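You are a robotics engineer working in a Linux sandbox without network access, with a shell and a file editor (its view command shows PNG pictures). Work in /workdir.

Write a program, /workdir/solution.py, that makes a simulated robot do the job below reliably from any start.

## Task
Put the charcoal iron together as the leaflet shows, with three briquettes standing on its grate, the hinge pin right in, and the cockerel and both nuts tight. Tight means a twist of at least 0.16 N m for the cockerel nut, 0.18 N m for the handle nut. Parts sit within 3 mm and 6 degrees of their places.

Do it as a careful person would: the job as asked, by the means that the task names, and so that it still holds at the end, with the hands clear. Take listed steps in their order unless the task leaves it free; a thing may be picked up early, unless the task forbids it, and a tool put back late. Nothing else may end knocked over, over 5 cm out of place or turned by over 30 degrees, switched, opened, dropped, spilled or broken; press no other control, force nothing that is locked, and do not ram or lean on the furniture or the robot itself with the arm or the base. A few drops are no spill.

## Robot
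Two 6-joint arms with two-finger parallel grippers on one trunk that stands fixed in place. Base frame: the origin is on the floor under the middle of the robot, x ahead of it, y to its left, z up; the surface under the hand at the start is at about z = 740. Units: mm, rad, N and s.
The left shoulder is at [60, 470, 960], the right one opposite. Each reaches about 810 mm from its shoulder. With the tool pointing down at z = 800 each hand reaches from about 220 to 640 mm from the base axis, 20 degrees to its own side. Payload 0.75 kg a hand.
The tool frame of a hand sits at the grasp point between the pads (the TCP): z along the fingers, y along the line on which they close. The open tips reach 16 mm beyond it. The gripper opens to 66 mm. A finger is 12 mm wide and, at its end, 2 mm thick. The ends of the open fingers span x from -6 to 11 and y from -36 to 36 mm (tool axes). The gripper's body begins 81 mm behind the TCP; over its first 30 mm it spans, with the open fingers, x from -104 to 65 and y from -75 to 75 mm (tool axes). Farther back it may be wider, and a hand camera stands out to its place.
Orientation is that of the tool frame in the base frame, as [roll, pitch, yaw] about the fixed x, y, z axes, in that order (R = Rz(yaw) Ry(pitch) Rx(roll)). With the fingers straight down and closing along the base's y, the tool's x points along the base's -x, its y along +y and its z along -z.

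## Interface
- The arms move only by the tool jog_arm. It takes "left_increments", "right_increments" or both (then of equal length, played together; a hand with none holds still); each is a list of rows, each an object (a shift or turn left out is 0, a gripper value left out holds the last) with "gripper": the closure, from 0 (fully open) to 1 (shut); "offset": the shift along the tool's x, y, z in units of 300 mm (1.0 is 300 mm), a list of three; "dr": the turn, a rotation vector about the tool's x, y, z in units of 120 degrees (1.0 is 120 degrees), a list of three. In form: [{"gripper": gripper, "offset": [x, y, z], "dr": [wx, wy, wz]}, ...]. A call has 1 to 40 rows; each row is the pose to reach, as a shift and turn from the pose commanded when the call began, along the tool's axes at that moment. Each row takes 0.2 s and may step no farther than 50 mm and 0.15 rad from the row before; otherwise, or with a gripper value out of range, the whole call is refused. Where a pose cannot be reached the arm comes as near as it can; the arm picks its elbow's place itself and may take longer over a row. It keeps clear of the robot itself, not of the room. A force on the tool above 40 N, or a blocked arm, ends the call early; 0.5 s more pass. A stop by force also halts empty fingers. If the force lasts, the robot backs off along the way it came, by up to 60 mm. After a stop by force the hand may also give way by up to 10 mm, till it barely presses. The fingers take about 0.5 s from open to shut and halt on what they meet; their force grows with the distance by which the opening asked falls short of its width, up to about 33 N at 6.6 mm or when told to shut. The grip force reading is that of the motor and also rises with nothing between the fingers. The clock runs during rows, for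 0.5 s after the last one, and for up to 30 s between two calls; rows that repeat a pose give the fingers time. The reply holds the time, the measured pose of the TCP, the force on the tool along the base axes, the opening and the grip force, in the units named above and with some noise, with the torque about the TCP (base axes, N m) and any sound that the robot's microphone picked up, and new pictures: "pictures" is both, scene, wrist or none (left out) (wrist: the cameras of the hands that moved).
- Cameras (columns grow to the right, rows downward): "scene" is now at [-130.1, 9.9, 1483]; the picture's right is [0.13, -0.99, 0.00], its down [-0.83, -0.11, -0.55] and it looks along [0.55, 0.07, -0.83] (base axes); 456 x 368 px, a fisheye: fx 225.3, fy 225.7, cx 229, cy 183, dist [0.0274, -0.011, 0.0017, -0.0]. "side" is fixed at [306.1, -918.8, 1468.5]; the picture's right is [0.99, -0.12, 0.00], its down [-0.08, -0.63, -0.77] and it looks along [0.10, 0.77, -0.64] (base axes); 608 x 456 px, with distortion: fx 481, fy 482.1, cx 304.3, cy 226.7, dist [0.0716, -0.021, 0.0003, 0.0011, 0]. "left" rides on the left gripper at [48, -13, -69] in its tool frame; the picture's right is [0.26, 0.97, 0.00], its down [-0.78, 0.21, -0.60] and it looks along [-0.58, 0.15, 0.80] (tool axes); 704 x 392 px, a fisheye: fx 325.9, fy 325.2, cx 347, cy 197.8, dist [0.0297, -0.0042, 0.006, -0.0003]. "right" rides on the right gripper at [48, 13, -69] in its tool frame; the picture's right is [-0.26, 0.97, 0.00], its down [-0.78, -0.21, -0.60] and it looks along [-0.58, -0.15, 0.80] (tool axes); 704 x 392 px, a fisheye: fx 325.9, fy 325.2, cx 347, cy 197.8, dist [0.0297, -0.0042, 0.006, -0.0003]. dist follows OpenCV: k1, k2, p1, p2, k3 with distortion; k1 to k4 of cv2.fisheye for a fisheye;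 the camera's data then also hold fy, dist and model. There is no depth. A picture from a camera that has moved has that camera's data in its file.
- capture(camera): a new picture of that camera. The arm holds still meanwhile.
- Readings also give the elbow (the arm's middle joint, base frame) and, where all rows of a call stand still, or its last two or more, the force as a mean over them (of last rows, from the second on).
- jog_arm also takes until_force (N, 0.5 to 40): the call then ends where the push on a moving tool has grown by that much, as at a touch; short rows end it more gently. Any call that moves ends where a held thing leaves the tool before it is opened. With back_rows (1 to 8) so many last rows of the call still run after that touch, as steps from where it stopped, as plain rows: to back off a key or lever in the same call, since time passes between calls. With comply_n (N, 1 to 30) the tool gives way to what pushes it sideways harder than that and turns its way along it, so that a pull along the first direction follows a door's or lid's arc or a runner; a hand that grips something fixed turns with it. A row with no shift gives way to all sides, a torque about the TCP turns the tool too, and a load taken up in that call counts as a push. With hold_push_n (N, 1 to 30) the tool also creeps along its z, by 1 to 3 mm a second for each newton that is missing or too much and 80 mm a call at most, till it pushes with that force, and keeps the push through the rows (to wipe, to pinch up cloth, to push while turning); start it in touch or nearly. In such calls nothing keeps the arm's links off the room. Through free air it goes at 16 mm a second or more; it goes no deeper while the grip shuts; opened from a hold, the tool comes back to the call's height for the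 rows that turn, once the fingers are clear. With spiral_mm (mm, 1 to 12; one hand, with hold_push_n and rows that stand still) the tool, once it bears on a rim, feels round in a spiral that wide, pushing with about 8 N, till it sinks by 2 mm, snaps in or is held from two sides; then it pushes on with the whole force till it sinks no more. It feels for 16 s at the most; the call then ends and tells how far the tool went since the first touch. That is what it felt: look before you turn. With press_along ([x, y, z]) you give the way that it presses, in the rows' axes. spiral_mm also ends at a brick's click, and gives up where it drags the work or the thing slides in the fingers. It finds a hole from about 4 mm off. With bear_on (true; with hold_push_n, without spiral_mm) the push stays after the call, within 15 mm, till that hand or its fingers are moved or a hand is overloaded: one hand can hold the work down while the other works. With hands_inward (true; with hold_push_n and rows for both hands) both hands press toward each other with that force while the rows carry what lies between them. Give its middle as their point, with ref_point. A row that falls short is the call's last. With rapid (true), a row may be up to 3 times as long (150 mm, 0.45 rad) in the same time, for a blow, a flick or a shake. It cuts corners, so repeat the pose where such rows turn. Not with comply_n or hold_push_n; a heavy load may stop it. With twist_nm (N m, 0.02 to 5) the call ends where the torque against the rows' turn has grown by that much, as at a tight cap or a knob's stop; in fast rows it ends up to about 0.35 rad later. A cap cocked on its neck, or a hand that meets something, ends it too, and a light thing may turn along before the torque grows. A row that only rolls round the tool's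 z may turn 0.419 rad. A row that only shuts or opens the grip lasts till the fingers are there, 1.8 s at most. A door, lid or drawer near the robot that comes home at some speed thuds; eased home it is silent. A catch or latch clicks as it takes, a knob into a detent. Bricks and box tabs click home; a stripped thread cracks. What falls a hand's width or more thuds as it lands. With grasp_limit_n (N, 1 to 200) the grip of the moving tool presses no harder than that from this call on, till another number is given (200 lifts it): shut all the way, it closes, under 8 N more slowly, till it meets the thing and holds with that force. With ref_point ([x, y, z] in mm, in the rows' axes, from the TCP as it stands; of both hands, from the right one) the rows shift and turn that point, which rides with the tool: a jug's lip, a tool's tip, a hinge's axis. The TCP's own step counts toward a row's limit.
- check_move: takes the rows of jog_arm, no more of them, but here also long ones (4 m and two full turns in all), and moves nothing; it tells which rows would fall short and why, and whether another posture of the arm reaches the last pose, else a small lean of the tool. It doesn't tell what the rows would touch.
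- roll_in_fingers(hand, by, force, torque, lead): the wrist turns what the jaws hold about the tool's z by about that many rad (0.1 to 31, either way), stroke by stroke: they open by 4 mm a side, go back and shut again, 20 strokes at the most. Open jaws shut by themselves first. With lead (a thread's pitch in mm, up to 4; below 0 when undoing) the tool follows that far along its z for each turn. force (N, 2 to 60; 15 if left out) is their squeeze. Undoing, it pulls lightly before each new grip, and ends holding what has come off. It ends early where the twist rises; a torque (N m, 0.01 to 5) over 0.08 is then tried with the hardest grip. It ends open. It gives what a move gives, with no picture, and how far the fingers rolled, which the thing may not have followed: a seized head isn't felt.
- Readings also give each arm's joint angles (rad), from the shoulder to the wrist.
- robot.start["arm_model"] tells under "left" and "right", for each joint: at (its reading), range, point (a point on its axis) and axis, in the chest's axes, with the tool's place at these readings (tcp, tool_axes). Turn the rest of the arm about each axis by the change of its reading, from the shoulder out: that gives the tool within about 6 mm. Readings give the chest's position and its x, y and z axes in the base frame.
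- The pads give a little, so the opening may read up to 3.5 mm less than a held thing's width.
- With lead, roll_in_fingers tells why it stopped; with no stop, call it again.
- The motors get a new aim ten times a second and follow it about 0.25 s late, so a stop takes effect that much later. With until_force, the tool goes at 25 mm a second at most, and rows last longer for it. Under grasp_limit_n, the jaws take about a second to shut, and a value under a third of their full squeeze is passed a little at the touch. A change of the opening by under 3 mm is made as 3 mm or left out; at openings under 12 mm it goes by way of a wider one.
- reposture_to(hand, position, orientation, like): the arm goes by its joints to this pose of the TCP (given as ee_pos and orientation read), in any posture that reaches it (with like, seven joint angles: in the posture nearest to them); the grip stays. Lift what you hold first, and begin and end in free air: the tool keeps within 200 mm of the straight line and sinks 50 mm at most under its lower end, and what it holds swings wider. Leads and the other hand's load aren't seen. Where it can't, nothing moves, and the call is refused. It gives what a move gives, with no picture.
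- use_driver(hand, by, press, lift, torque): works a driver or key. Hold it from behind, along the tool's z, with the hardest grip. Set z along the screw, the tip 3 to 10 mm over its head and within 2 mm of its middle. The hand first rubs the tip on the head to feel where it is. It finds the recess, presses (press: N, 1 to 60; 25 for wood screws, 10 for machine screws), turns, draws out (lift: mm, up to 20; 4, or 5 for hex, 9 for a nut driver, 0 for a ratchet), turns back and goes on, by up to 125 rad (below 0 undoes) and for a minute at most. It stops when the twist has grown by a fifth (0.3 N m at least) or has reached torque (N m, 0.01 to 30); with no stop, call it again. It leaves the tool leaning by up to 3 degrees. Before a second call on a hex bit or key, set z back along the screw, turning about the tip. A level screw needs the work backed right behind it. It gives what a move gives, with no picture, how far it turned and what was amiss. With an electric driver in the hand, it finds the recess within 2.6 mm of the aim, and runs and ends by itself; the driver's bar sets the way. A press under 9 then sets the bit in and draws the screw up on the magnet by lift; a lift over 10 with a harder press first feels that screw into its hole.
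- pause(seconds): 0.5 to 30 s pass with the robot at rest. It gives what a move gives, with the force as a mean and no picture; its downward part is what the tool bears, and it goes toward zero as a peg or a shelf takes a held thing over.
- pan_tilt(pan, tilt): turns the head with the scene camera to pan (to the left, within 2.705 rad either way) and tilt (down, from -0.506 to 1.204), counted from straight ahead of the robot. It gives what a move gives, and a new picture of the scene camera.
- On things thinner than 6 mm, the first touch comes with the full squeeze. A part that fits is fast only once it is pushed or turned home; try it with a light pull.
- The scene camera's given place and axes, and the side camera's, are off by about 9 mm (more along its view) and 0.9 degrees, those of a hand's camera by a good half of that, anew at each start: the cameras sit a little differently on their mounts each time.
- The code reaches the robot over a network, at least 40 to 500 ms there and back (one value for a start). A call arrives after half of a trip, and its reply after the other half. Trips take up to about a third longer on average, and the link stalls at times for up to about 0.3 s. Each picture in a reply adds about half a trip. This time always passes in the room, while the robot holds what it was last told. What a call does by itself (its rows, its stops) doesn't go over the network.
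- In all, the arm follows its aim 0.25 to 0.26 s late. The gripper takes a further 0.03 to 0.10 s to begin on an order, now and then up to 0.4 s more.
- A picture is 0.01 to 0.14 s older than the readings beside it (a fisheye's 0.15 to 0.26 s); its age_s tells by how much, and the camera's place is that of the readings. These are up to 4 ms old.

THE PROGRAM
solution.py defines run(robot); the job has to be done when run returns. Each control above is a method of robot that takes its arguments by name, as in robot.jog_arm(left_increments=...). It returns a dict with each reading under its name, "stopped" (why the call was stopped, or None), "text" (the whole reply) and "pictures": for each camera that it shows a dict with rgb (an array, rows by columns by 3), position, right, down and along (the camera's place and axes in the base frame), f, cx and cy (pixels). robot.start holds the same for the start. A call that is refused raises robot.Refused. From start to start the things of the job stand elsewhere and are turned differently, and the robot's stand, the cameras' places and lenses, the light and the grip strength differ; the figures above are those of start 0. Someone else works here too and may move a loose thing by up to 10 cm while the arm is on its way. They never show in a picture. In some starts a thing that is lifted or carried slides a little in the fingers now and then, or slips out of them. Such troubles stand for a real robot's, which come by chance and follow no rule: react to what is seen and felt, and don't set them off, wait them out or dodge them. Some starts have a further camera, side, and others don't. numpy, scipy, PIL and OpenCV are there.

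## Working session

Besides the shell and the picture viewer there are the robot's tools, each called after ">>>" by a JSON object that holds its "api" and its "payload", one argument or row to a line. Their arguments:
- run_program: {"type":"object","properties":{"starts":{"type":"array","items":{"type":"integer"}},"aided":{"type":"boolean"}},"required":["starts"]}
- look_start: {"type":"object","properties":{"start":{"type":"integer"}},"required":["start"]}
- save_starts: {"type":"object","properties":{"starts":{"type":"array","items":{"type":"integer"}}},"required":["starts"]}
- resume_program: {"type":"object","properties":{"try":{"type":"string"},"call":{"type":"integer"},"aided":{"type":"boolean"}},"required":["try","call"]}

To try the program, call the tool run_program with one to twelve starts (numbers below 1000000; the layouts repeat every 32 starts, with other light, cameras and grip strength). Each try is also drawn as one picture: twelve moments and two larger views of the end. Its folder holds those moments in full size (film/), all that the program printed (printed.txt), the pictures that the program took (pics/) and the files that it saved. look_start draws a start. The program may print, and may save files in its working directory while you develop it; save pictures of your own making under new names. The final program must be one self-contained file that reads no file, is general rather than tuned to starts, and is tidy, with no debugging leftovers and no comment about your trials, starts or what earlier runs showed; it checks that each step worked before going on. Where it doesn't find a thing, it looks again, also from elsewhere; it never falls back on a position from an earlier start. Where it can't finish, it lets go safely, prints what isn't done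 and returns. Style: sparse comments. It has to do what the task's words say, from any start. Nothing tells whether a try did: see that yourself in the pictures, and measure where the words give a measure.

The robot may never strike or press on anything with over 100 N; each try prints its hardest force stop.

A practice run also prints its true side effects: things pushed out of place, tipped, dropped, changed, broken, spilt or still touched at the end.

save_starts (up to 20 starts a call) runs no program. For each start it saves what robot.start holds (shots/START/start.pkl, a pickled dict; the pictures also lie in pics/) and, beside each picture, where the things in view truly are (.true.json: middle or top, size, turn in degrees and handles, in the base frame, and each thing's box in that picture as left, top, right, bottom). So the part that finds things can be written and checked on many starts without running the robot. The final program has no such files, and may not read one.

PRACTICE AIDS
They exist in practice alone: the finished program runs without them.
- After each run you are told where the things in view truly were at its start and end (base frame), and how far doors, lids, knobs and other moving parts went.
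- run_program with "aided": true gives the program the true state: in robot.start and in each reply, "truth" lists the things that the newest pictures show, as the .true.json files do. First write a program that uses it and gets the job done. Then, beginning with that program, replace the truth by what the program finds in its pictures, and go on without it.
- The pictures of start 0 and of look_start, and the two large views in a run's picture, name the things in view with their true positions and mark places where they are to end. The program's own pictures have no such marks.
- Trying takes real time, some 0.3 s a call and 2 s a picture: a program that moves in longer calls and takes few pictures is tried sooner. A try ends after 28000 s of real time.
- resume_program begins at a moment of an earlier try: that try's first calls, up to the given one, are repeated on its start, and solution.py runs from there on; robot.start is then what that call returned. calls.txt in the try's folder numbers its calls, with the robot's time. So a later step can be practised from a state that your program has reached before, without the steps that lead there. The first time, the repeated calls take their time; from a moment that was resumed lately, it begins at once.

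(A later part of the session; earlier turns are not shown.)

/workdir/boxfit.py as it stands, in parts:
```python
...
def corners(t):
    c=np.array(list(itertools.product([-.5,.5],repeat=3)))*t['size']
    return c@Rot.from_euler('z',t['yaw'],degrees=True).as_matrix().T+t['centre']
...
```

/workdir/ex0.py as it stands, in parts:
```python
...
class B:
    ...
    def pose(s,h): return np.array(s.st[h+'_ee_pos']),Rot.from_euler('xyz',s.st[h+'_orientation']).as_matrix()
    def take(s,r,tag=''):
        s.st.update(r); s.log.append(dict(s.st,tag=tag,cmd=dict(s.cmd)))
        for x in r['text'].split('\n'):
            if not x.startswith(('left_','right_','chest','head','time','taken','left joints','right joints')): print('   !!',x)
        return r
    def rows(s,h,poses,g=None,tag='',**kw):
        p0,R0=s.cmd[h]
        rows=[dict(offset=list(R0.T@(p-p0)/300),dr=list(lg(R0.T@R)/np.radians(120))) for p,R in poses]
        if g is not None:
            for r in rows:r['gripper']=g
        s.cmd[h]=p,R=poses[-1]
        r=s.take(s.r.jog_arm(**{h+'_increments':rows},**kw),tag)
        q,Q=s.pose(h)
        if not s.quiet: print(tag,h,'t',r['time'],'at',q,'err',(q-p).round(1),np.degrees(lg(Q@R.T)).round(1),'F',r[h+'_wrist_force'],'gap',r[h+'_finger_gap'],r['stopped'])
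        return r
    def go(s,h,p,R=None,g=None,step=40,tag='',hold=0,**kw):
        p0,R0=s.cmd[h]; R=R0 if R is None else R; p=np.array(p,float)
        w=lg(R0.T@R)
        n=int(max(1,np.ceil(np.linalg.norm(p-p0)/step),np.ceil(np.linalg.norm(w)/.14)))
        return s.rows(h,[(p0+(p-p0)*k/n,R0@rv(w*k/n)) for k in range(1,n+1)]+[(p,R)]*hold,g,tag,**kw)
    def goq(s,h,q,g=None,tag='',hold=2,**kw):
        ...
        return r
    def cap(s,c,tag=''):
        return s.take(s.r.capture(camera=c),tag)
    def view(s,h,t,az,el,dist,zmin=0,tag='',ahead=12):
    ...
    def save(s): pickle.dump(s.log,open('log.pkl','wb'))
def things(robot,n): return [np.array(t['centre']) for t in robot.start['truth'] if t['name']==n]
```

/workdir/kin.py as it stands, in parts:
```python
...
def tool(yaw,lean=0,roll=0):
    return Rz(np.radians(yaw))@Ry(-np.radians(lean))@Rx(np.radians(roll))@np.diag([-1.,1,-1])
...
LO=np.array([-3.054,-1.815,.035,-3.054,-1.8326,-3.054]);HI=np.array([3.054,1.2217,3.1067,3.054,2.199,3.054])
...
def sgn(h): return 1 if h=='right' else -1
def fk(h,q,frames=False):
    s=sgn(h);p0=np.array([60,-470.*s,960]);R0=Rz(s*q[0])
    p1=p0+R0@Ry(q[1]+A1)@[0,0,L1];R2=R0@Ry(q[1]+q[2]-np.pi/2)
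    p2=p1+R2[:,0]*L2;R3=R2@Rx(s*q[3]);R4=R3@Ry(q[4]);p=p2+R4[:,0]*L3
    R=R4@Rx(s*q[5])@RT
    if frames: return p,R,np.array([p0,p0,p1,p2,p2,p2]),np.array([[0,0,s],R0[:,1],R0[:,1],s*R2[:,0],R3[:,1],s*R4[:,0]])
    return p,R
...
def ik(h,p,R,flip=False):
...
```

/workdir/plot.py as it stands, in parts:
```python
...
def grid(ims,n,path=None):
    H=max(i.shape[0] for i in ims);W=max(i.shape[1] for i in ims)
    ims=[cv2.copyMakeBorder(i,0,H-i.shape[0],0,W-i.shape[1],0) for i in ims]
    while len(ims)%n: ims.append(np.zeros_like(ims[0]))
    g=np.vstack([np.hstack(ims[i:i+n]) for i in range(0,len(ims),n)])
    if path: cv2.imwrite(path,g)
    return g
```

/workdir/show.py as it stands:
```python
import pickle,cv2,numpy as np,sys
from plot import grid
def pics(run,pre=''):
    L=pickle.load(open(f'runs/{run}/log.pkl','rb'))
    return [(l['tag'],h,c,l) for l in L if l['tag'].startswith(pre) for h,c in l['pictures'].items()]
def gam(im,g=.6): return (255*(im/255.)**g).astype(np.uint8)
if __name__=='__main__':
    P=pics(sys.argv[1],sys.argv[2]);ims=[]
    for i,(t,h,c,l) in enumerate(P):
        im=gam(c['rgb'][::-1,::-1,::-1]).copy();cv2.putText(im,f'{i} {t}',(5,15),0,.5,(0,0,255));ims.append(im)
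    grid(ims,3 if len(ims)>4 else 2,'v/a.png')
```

View /workdir/v/a.png

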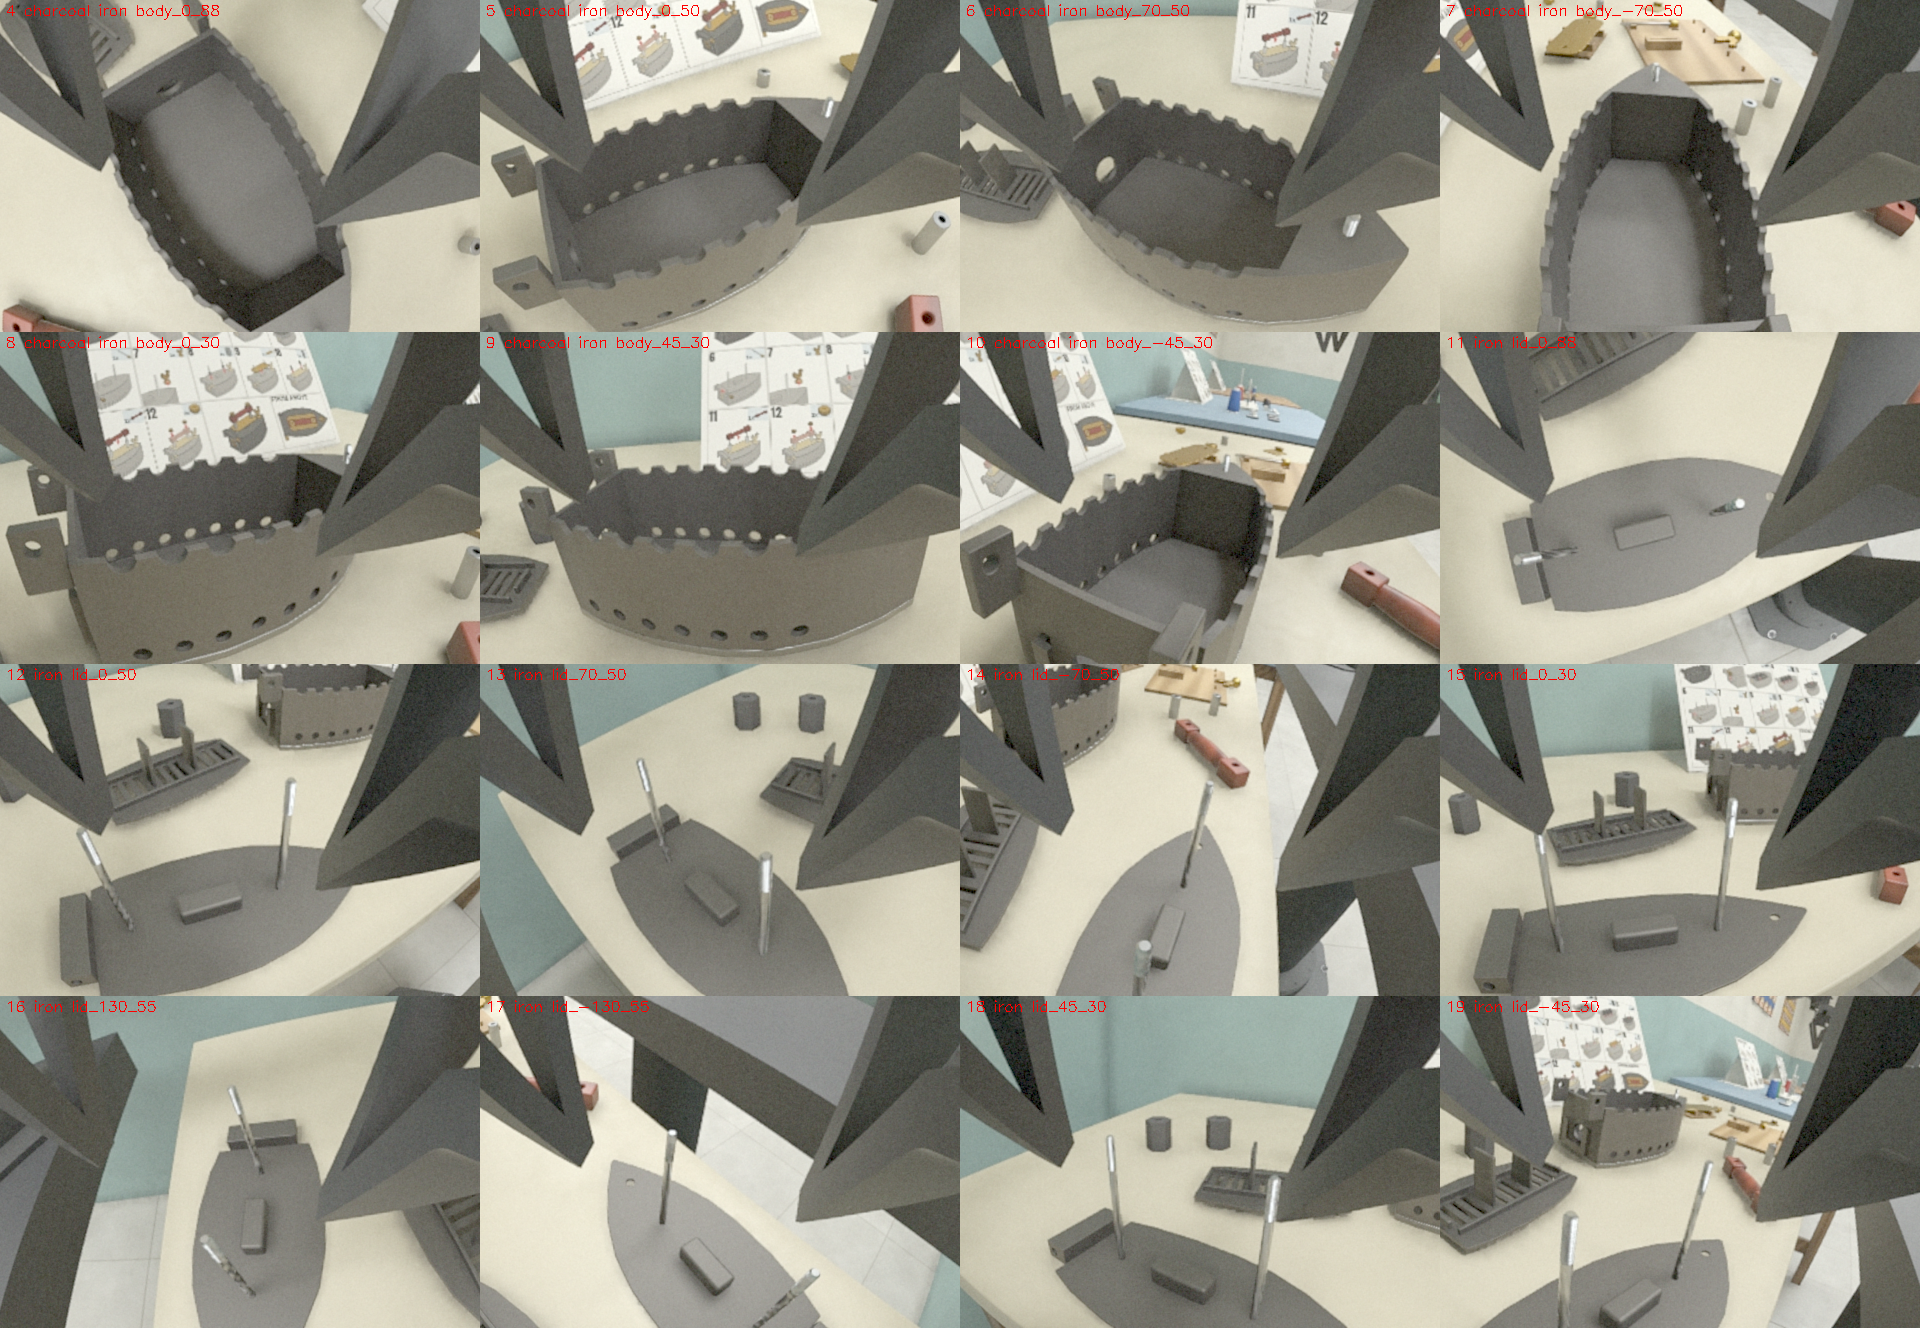

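```bash
cd /workdir; python3 - <<'E'
s=open('ex0.py').read()
s=s.replace("""        q,Q=s.pose(h)
        if not s.quiet""","""        if 'out of reach' in r['text'] or r['stopped']: s.sync(h)
        q,Q=s.pose(h)
        if not s.quiet""")
s=s.replace("""    def cap(s,c""","""    def sync(s,h):
        s.take(s.r.pause(seconds=1));p,R=s.pose(h)
        q=ik(h,p,R);q=np.clip(q,LO+.03,HI-.03) if q is not None else np.array(s.st[h+'_joint angles'])[[0,1,3,4,5,6]]
        p,R=fk(h,q)
        r=s.take(s.r.reposture_to(hand=h,position=list(p),orientation=list(Rot.from_matrix(R).as_euler('xyz')),like=s.st[h+'_joint angles']),'sync')
        s.cmd[h]=p,R;print('sync',r['time'],(s.pose(h)[0]-p).round(1))
    def cap(s,c""")
open('ex0.py','w').write(s)
E
cat kin.py ex0.py > solution.py; cat >> solution.py <<'E'
def run(robot):
    b=B(robot);b.quiet=True
    T=lambda n:things(robot,n)
    b.goq('right',ik('right',[330,-400,1000],tool(10,0)))
    b.goq('left',ik('left',[330,400,1000],tool(-10,0)))
    h='right'
    t=T('charcoal iron body')[0]+[0,-100,0]
    for a,e,d,z in ((-90,45,150,790),(-120,40,150,790),(-70,45,150,790),(-100,65,160,835),(-100,25,150,785),(-150,35,160,790),(-170,60,170,840)):
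        b.view(h,t,a,e,d,z,tag=f'rear_{a}_{e}')
    t=T('hinge pin')[0]+[-50,60,0]
    for a,e,d in ((-160,80,260),(-160,50,230),(-90,50,230),(120,50,230)):
        b.view(h,t,a,e,d,820,tag=f'board_{a}_{e}')
    for n in('handle nut','wooden handle','heat shield','short sleeve'):
        t=T(n)[0]
        for a,e in ((-150,85),(-150,45),(-90,35)): b.view(h,t,a,e,140 if n[-1] in 'te' and n[0]!='w' else 170,790 if e>40 else 770,tag=f'{n}_{a}_{e}')
    b.go(h,b.cmd[h][0]+[-15,0,100])
    for hh in('left','right'):
        b.goq(hh,ik(hh,[330,-330*sgn(hh),1000],tool(10*sgn(hh),0)))
    for hh in ('left','right'):
        b.goq(hh,ik(hh,[420,-330*sgn(hh),900],tool(10*sgn(hh),0)))
        for g in (0,.2,.4,.6,.8,1,0):
            b.go(hh,b.cmd[hh][0],g=g,hold=4);b.cap(hh,f'grip{g}')
    b.goq('left',ik('left',[400,250,1000],tool(-90,55)),hold=4)
    for g in (0,1):
      for yaw,lean in ((90,0),(135,0),(180,0),(0,0),(-80,0),(90,55)):
        b.goq('right',ik('right',[400,10,980],tool(yaw,lean)),g=g,hold=4);b.cap('left',f'other_{yaw}_{lean}_{g}')
    b.quiet=False
    b.goq('left',ik('left',[330,400,1000],tool(-10,0)))
    b.goq('right',ik('right',[330,-520,800],tool(0,0)),g=1)
    p0,R0=b.cmd['right']
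    for f in (3,8):
        rows=[dict(offset=[0,0,k*5/300]) for k in range(1,14)]
        r=b.take(robot.jog_arm(right_increments=rows,until_force=f));print(r['time'],r['right_ee_pos'],r['right_wrist_force'],r['stopped'])
        r=b.take(robot.pause(seconds=1));print(r['right_ee_pos'],r['right_wrist_force'])
        r=b.take(robot.jog_arm(right_increments=[dict(offset=[0,0,-40/300])]*6));print(r['time'],r['right_ee_pos'],r['right_wrist_force'],r['stopped'])
    b.sync('right')
    print(robot.check_move(right_increments=[dict(offset=[-2,0,0])])['text'])
    b.save()
E
```

```text
(no output)
```

>>> {"api": "run_program", "payload": {
  "starts": [7],
  "aided": true
}}

```text
start 7: the program crashed; ended at 136 s after 98 calls; force stops 0; side effects: none; picture: runs/008_start7/film.png
truly, at the start (base frame, mm): charcoal iron body middle [482.0, 10.0, 787.0], turned 83.0 degrees; air shutter middle [648.0, -487.0, 746.0], turned 175.0 degrees; fire grate middle [432.0, 318.0, 768.0], turned -96.0 degrees; charcoal briquette middle [679.0, 353.0, 762.0], turned 157.0 degrees; charcoal briquette middle [540.0, 177.0, 762.0], turned -125.0 degrees; charcoal briquette middle [559.0, 295.0, 762.0], turned 96.0 degrees; iron lid middle [298.0, 313.0, 792.0], turned 87.0 degrees; hinge pin middle [431.0, -370.0, 756.0], turned -90.0 degrees; heat shield middle [589.0, -263.0, 759.0], turned -103.0 degrees; wooden handle middle [328.0, 75.0, 752.0], turned -105.0 degrees; short sleeve middle [270.0, -261.0, 750.0], turned -134.0 degrees; long sleeve middle [501.0, -306.0, 759.0], turned 168.0 degrees; short sleeve middle [268.0, -25.0, 750.0], turned 163.0 degrees; long sleeve middle [265.0, -149.0, 759.0], turned 111.0 degrees; cockerel nut middle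 [283.0, -424.0, 749.0], turned 7.0 degrees; handle nut middle [467.0, -462.0, 747.0], turned -74.0 degrees
truly, at the end (base frame, mm): charcoal iron body middle [490.0, 28.0, 787.0], turned 81.0 degrees; air shutter middle [648.0, -487.0, 746.0], turned 175.0 degrees; fire grate middle [432.0, 318.0, 768.0], turned -96.0 degrees; charcoal briquette middle [679.0, 353.0, 762.0], turned 157.0 degrees; charcoal briquette middle [540.0, 177.0, 762.0], turned -125.0 degrees; charcoal briquette middle [559.0, 295.0, 762.0], turned 96.0 degrees; iron lid middle [298.0, 313.0, 792.0], turned 87.0 degrees; hinge pin middle [431.0, -370.0, 756.0], turned -90.0 degrees; heat shield middle [589.0, -263.0, 759.0], turned -103.0 degrees; wooden handle middle [328.0, 75.0, 752.0], turned -105.0 degrees; short sleeve middle [270.0, -261.0, 750.0], turned -134.0 degrees; long sleeve middle [501.0, -306.0, 759.0], turned 168.0 degrees; short sleeve middle [268.0, -25.0, 750.0], turned 163.0 degrees; long sleeve middle [265.0, -149.0, 759.0], turned 111.0 degrees; cockerel nut middle [283.0, -424.0, 749.0], turned 7.0 degrees; handle nut middle [467.0, -462.0, 747.0], turned -74.0 degrees
Traceback (most recent call last):
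  File "solution.py", line 127, in run
    b.goq('right',ik('right',[400,10,980],tool(yaw,lean)),g=g,hold=4);b.cap('left',f'other_{yaw}_{lean}_{g}')
    ~~~~~^^^^^^^^^^^^^^^^^^^^^^^^^^^^^^^^^^^^^^^^^^^^^^^^^^^^^^^^^^^^
  File "solution.py", line 66, in goq
    P=[fk(h,q0+(q-q0)*k/n) for k in range(n+1)]
                ~^~~
TypeError: unsupported operand type(s) for -: 'NoneType' and 'float'
```

```bash
cd /workdir; python3 - <<'E'
from show import *
P=pics('008_start7');ims=[]
for i,(t,h,c,l) in enumerate(P):
    if not t.startswith(('rear','other','board')):continue
    im=gam(c['rgb'][::-1,::-1,::-1],.55)[:,170:550].copy();cv2.putText(im,f'{i} {t}',(5,15),0,.5,(0,0,255));ims.append(im)
grid(ims[:20],5,'v/a.png')
E
```

```text
Traceback (most recent call last):
  File "<stdin>", line 2, in <module>
  File "/workdir/show.py", line 4, in pics
    L=pickle.load(open(f'runs/{run}/log.pkl','rb'))
                  ~~~~^^^^^^^^^^^^^^^^^^^^^^^^^^^^
FileNotFoundError: [Errno 2] No such file or directory: 'runs/008_start7/log.pkl'
```

View /workdir/v/a.png

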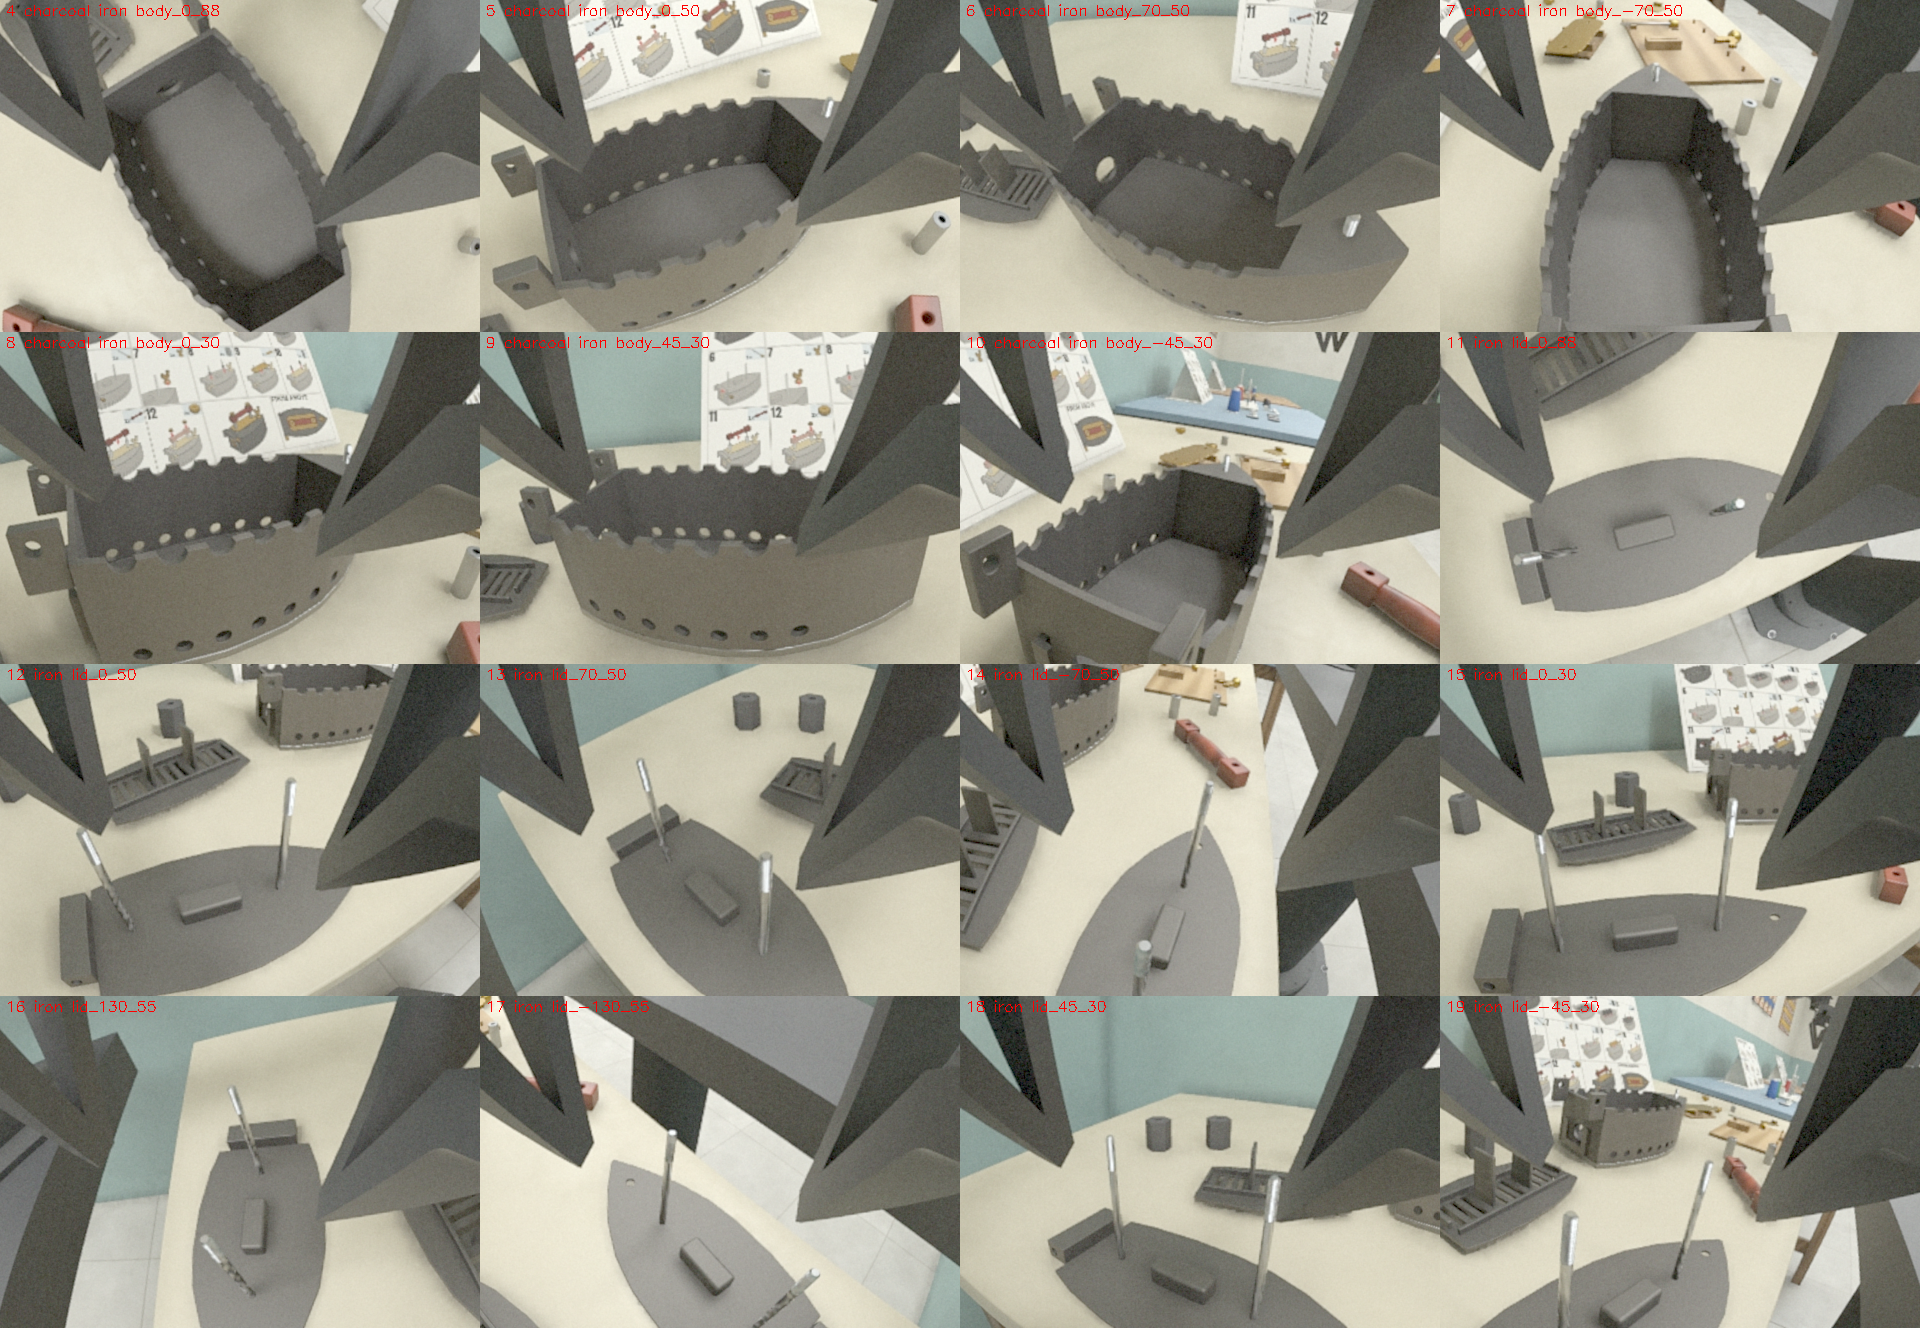

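```bash
cd /workdir; tail -3 runs/008_start7/calls.txt; ls runs/008_start7/pics | grep png | tr '\n' ' '; cat kin.py ex0.py > solution.py; cat >> solution.py <<'E'
def run(robot):
  b=B(robot);b.quiet=True
  try:
    b.goq('left',ik('left',[330,120,1000],tool(-90,55)),hold=4)
    for g in (0,1):
      for yaw,lean in ((90,0),(135,0),(180,0),(0,0),(-80,0),(90,45)):
        b.goq('right',ik('right',[330,-90,960],tool(yaw,lean)),g=g,hold=4);b.cap('left',f'other_{yaw}_{lean}_{g}')
    b.quiet=False
    b.goq('left',ik('left',[330,400,1000],tool(-10,0)))
    b.goq('right',ik('right',[380,-560,960],tool(0,0)),g=1)
    b.goq('right',ik('right',[380,-560,800],tool(0,0)),g=1)
    for f in (3,8):
        rows=[dict(offset=[0,0,k*5/300]) for k in range(1,14)]
        r=b.take(robot.jog_arm(right_increments=rows,until_force=f));print(r['time'],r['right_ee_pos'],r['right_wrist_force'],r['stopped'])
        r=b.take(robot.pause(seconds=1));print(r['right_ee_pos'],r['right_wrist_force'])
        r=b.take(robot.jog_arm(right_increments=[dict(offset=[0,0,-40/300])]*6));print(r['time'],r['right_ee_pos'],r['right_wrist_force'],r['stopped'])
    b.sync('right')
    print(robot.check_move(right_increments=[dict(offset=[-2,0,0])])['text'])
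  finally: b.save()
E
```

```text
96 132.0 s jog_arm
97 132.1 s capture
98 136.4 s jog_arm
000_left.png 000_right.png 000_scene.png 000_side.png 007_right.png 010_right.png 012_right.png 014_right.png 017_right.png 019_right.png 022_right.png 026_right.png 031_right.png 036_right.png 042_right.png 048_right.png 053_right.png 056_right.png 058_right.png 063_right.png 066_right.png 071_right.png 076_right.png 078_right.png 086_left.png 089_left.png 091_left.png 093_left.png 096_left.png 098_left.png 100_left.png 104_right.png 106_right.png 108_right.png 111_right.png 113_right.png 115_right.png 117_right.png 
```

>>> {"api": "resume_program", "payload": {
  "try": "008_start7",
  "call": 98
}}

```text
start 7: the program ran to its end; ended at 218 s after 41 calls; force stops 0; side effects: none; picture: runs/009_start7/film.png
truly, at the start (base frame, mm): charcoal iron body middle [482.0, 10.0, 787.0], turned 83.0 degrees; air shutter middle [648.0, -487.0, 746.0], turned 175.0 degrees; fire grate middle [432.0, 318.0, 768.0], turned -96.0 degrees; charcoal briquette middle [679.0, 353.0, 762.0], turned 157.0 degrees; charcoal briquette middle [540.0, 177.0, 762.0], turned -125.0 degrees; charcoal briquette middle [559.0, 295.0, 762.0], turned 96.0 degrees; iron lid middle [298.0, 313.0, 792.0], turned 87.0 degrees; hinge pin middle [431.0, -370.0, 756.0], turned -90.0 degrees; heat shield middle [589.0, -263.0, 759.0], turned -103.0 degrees; wooden handle middle [328.0, 75.0, 752.0], turned -105.0 degrees; short sleeve middle [270.0, -261.0, 750.0], turned -134.0 degrees; long sleeve middle [501.0, -306.0, 759.0], turned 168.0 degrees; short sleeve middle [268.0, -25.0, 750.0], turned 163.0 degrees; long sleeve middle [265.0, -149.0, 759.0], turned 111.0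 degrees; cockerel nut middle [283.0, -424.0, 749.0], turned 7.0 degrees; handle nut middle [467.0, -462.0, 747.0], turned -74.0 degrees
truly, at the end (base frame, mm): charcoal iron body middle [490.0, 28.0, 787.0], turned 81.0 degrees; air shutter middle [648.0, -487.0, 746.0], turned 175.0 degrees; fire grate middle [432.0, 318.0, 768.0], turned -96.0 degrees; charcoal briquette middle [679.0, 353.0, 762.0], turned 157.0 degrees; charcoal briquette middle [540.0, 177.0, 762.0], turned -125.0 degrees; charcoal briquette middle [559.0, 295.0, 762.0], turned 96.0 degrees; iron lid middle [298.0, 313.0, 792.0], turned 87.0 degrees; hinge pin middle [431.0, -370.0, 756.0], turned -90.0 degrees; heat shield middle [589.0, -263.0, 759.0], turned -103.0 degrees; wooden handle middle [328.0, 75.0, 752.0], turned -105.0 degrees; short sleeve middle [270.0, -261.0, 750.0], turned -134.0 degrees; long sleeve middle [501.0, -306.0, 759.0], turned 168.0 degrees; short sleeve middle [268.0, -25.0, 750.0], turned 163.0 degrees; long sleeve middle [265.0, -149.0, 759.0], turned 111.0 degrees; cockerel nut middle [283.0, -424.0, 749.0], turned 7.0 degrees; handle nut middle [467.0, -462.0, 747.0], turned -74.0 degrees
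 left t 196.9 at [326.5 399.6 998.1] err [-3.5 -0.4 -1.9] [-0.1  0.4 -0.4] F [-0.4, -2.1, -4.3] gap 66.0 None
 right t 200.9 at [ 382.4 -556.1  956.1] err [ 2.4  3.9 -3.9] [0.7 0.3 0.3] F [2.6, -1.7, -1.7] gap 0.0 None
 right t 202.8 at [ 385.9 -557.9  803.3] err [5.9 2.1 3.3] [ 0.3 -0.6  0. ] F [1.9, -0.7, 1.8] gap 0.0 None
   !! stopped in row 12 (right hand): the force on the tool changed by as much as was asked; the commanded pose now lies on the row's line, as far along as the tool got
205.7 [386.6, -558.1, 756.0] [0.7, -0.3, 4.4] stopped in row 12 (right hand): the force on the tool changed by as much as was asked; the commanded pose now lies on the row's line, as far along as the tool got
[386.6, -558.1, 756.1] [0.5, 0.6, 2.0]
209.2 [382.4, -557.4, 789.7] [1.3, 0.3, -4.2] None
   !! stopped in row 11 (right hand): the force on the tool changed by as much as was asked; the commanded pose now lies on the row's line, as far along as the tool got
211.9 [386.6, -558.9, 756.1] [-1.4, 0.9, 2.5] stopped in row 11 (right hand): the force on the tool changed by as much as was asked; the commanded pose now lies on the row's line, as far along as the tool got
[386.6, -558.9, 756.1] [-1.4, 0.0, 1.2]
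215.4 [382.7, -557.2, 790.4] [1.4, 0.3, -4.9] None
sync 217.8 [-0.8  0.4 -0.9]
right hand would fall short: row 1 (row 1: joint 2 at its end (1 is at the shoulder); short by 328.0 mm and 0.0 rad; no clear posture reaches the last pose from here)
```

```bash
cd /workdir; cat >> show.py <<'E'
def load(path):
    import json
    c=json.load(open(path+'.json'));c['rgb']=cv2.imread(path+'.png')[...,::-1].copy();return c
E
python3 - <<'E'
from show import *
ims=[]
for n in '007 010 012 014 017 019 022 026 031'.split():
    c=load(f'runs/008_start7/pics/{n}_right')
    im=gam(c['rgb'][::-1,::-1,::-1],.55)[:,170:550].copy();cv2.putText(im,n,(5,15),0,.5,(0,0,255));ims.append(im)
for i,(t,h,c,l) in enumerate(pics('009_start7','other')):
    im=gam(c['rgb'][::-1,::-1,::-1],.55)[:,170:550].copy();cv2.putText(im,f'{i} {t}',(5,15),0,.5,(0,0,255));ims.append(im)
grid(ims[:15]+ims[15:18],6,'v/a.png')
E
```

```text
(no output)
```

View /workdir/v/a.png

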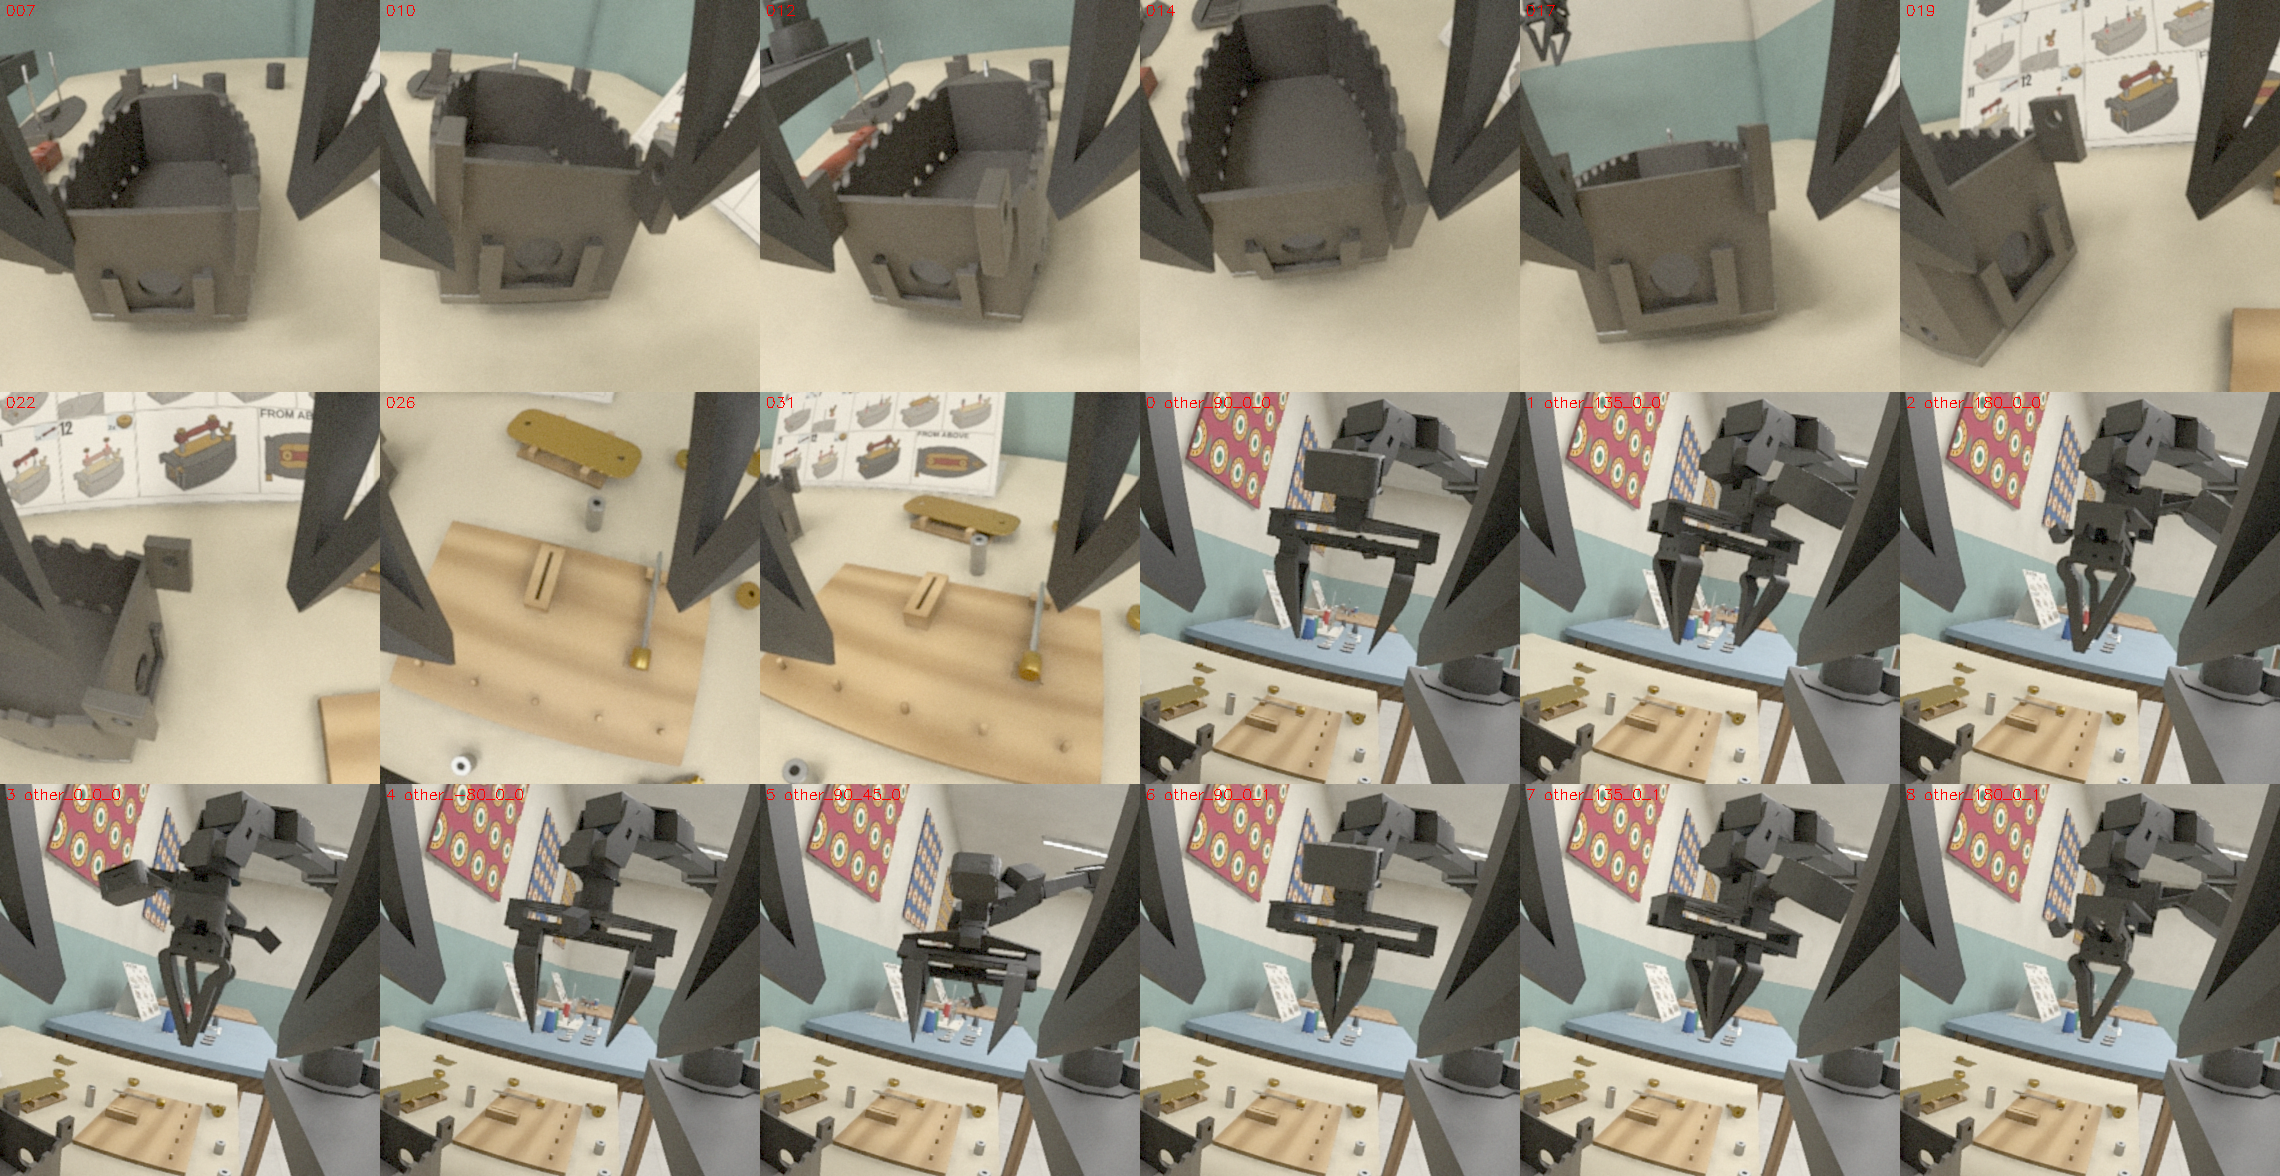

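```bash
cd /workdir
mkdir -p src; cat > src/a_geom.py <<'E'
import itertools
from types import SimpleNamespace

import cv2
import numpy as np
from scipy.interpolate import CubicSpline
from scipy.spatial import ConvexHull
from scipy.spatial.transform import Rotation

DEG = np.pi / 180
X, Y, Z = np.eye(3)
norm = np.linalg.norm


def unit(v):
    return v / (norm(v, axis=-1, keepdims=True) + 1e-12)


def frame(p=(0, 0, 0), R=None):
    T = np.eye(4)
    T[:3, 3] = p
    if R is not None:
        T[:3, :3] = R
    return T


def shift(x=0.0, y=0.0, z=0.0):
    return frame((x, y, z))


def turn(axis, degrees):
    return twist(np.r_[0, 0, 0, np.asarray(axis) * degrees * DEG])


def twist(v):
    return frame(v[:3], Rotation.from_rotvec(v[3:]).as_matrix())


def untwist(T):
    return np.r_[T[:3, 3], Rotation.from_matrix(T[:3, :3]).as_rotvec()]


def inv(T):
    return frame(-T[:3, :3].T @ T[:3, 3], T[:3, :3].T)


def carry(T, P):
    return np.asarray(P) @ T[:3, :3].T + T[:3, 3]


def skew(v):
    return np.array([[0, -v[2], v[1]], [v[2], 0, -v[0]], [-v[1], v[0], 0]])


def adjoint(T):
    R = T[:3, :3]
    return np.block([[R, skew(T[:3, 3]) @ R], [np.zeros((3, 3)), R]])


def heading(v):
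    return np.arctan2(v[1], v[0]) / DEG


def wrap(degrees):
    return (degrees + 180) % 360 - 180


def angle(a, b):
    return np.arccos(np.clip(unit(a) @ unit(b), -1, 1)) / DEG


def blend(A, B, t):
    return A @ twist(untwist(inv(A) @ B) * t)


def spread(mm, degrees):
    return np.diag(np.r_[np.broadcast_to(mm, 3), np.broadcast_to(degrees, 3) * DEG] ** 2)
E
cat > src/b_shape.py <<'E'


class Piece:
    """A stack of outlines (counter-clockwise about the stacking direction) joined by facets."""

    def __init__(self, rings, tone, solid=True, drawn=True):
        r = np.array(rings, float)
        nxt = np.roll(r, -1, 1)
        side = unit(np.cross(nxt[1:] - r[:-1], r[1:] - nxt[:-1]))
        cap = unit(np.cross(r - r[:, :1], nxt - r[:, :1]).sum(1))
        faces = np.concatenate([np.broadcast_to(-cap[0], side[:1].shape), side,
                                np.broadcast_to(cap[-1], side[:1].shape)])
        around = np.stack([r, nxt, faces[:-1], faces[1:]], 2).reshape(-1, 4, 3)
        along = np.stack([r[:-1], r[1:], np.roll(side, 1, 1), side], 2).reshape(-1, 4, 3)
        self.edges = np.concatenate([around, along])
        if callable(drawn):
            self.edges = self.edges[drawn(self.edges[:, :2].mean(1))]
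        elif not drawn:
            self.edges = self.edges[:0]
        self.sharp = (self.edges[:, 2] * self.edges[:, 3]).sum(1) < 0.78
        self.points = r.reshape(-1, 3) if solid else None
        self.tone = tone

    def moved(self, T):
        self.edges = np.concatenate([carry(T, self.edges[:, :2]), self.edges[:, 2:] @ T[:3, :3].T], 1)
        if self.points is not None:
            self.points = carry(T, self.points)
        return self


def prism(outline, z0, z1, tone, **options):
    return Piece([[(x, y, z) for x, y in outline] for z in (z0, z1)], tone, **options)


def box(xs, ys, zs, tone, **options):
    (a, b), (c, d) = sorted(xs), sorted(ys)
    return prism([(a, c), (b, c), (b, d), (a, d)], *zs, tone, **options)


def circle(radius, n=20, x=0.0, y=0.0):
    a = np.arange(n) * 2 * np.pi / n
    return np.c_[x + radius * np.cos(a), y + radius * np.sin(a)]


def lathe(profile, tone, n=20, x=0.0, y=0.0, **options):
    return Piece([np.c_[circle(r, n, x, y), np.full(n, z)] for r, z in profile], tone, **options)


def mark(outline, z, tone, closed=True):
    """A line on a face that looks along +z, such as a hole's rim."""
    piece = prism(outline, z - 1, z, tone, solid=False)
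    n = len(outline)
    piece.edges = piece.edges[n:2 * n - (not closed)]
    piece.edges[:, 2] = Z
    piece.sharp = np.ones(len(piece.edges), bool)
    return piece


class Shape:
    def __init__(self, pieces):
        self.edges = np.concatenate([p.edges for p in pieces])
        self.sharp = np.concatenate([p.sharp for p in pieces])
        self.tone = np.concatenate([np.full(len(p.edges), p.tone) for p in pieces])
        hulls = [ConvexHull(p.points) for p in pieces if p.points is not None]
        planes = [np.unique(h.equations.round(5), axis=0) for h in hulls]
        self.planes = np.concatenate(planes).astype(np.float32)
        self.first = np.cumsum([0] + [len(p) for p in planes[:-1]])
        self.corners = np.concatenate([h.points[h.vertices] for h in hulls])
        self.centre = (self.corners.min(0) + self.corners.max(0)) / 2
        self.radius = norm(self.corners - self.centre, axis=1).max()

    def depth(self, P):
        """Roughly the distance of points from the shape, negative inside."""
        d = np.float32(P) @ self.planes[:, :3].T + self.planes[:, 3]
        return np.maximum.reduceat(d, self.first, axis=1).min(1)

    def hides(self, eye, P, grow=-0.25, reach=1.0):
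        """Whether the shape lies between the eye and each point."""
        ray = P - eye
        t = np.clip(ray @ (self.centre - eye) / (ray * ray).sum(1), 0, reach)
        near = norm(eye + ray * t[:, None] - self.centre, axis=1) < self.radius + max(grow, 0)
        out = np.zeros(len(P), bool)
        if near.any():
            rate = np.float32(ray[near]) @ self.planes[:, :3].T
            rate[rate == 0] = 1e-9
            t = np.float32(grow - self.planes[:, :3] @ eye - self.planes[:, 3]) / rate
            enter = np.maximum.reduceat(np.where(rate < 0, t, 0), self.first, axis=1)
            leave = np.minimum.reduceat(np.where(rate > 0, t, reach), self.first, axis=1)
            out[near] = (np.maximum(enter, 0) < np.minimum(leave, reach)).any(1)
        return out

    def seen_edges(self, eye, pitch):
        """Points on the edges that show from the eye, about pitch (rad) apart."""
        a, b, n1, n2 = self.edges.transpose(1, 0, 2)
        sight = eye - (a + b) / 2
        f1, f2 = (n1 * sight).sum(1) > 0, (n2 * sight).sum(1) > 0
        use = np.flatnonzero((f1 != f2) | (self.sharp & f1))
        seen = norm(np.cross(b - a, unit(sight)), axis=1) / norm(sight, axis=1)
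        ends = np.cumsum(seen[use]) / pitch
        at = np.arange(0.5, ends[-1], 1.0) if len(use) else np.zeros(0)
        k = np.searchsorted(ends, at)
        e = use[k]
        t = 1 - (ends[k] - at) * pitch / seen[e]
        P = a[e] + (b - a)[e] * t[:, None]
        out = unit(np.cross((b - a)[e], P - eye))
        out *= np.where((out * (n1 + n2)[e]).sum(1) < 0, -1, 1)[:, None]
        keep = ~self.hides(eye, P)
        beyond = P + out * norm(P - eye, axis=1)[:, None] * 0.005
        rim = (f1 != f2)[e] & ~self.hides(eye, beyond, 0, 9)
        return SimpleNamespace(P=P[keep], out=out[keep], rim=rim[keep], tone=self.tone[e][keep],
                               edge=e[keep], t=t[keep])
E
python3 - <<'E'
import pickle,numpy as np,cv2
from plot import *
# colour statistics: log ratios relative to the picture's table colour
ims=[]
for s in (0,1,3,5,6,8,11,14):
    c=pickle.load(open(f'shots/{s}/start.pkl','rb'))['pictures']['right']
    im=cv2.GaussianBlur(c['rgb'].astype(np.float32),(0,0),1)+4
    L=im.mean(2);u=np.log(im[...,0]/im[...,1]);v=np.log(im[...,1]/im[...,2])
    m=(L>110)&(u>-.03)&(u<.2)&(v>.1)&(v<.45)
    u0,v0,L0=np.median(u[m]),np.median(v[m]),np.median(L[m]);print(s,round(u0,3),round(v0,3),L0.round(),np.percentile(L[m],[5,95]).round())
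    P=np.full((300,420,3),255,np.uint8)
    x=((v-v0+.6)*190).astype(int).clip(0,419);y=(299-(u-u0+.3)*220).astype(int).clip(0,299)
    P[y,x]=c['rgb'][...,::-1]
    Q=np.full((300,420,3),255,np.uint8);y=(299-L/L0*200).astype(int).clip(0,299);Q[y,x]=c['rgb'][...,::-1]
    for A in(P,Q):
        for k in np.arange(-.5,1.6,.5): cv2.line(A,(int((k+.6)*190),290),(int((k+.6)*190),299),0)
    ims+=[P,Q]
grid(ims[:12],4,'v/a.png')
E
```

```text
0 0.098 0.227 185.0 [134. 213.]
1 0.089 0.201 179.0 [135. 212.]
3 0.043 0.212 174.0 [131. 203.]
5 0.112 0.242 150.0 [117. 184.]
6 0.103 0.235 188.0 [124. 212.]
8 0.077 0.172 171.0 [131. 190.]
11 0.134 0.23 200.0 [137. 224.]
14 0.11 0.238 180.0 [132. 209.]
```

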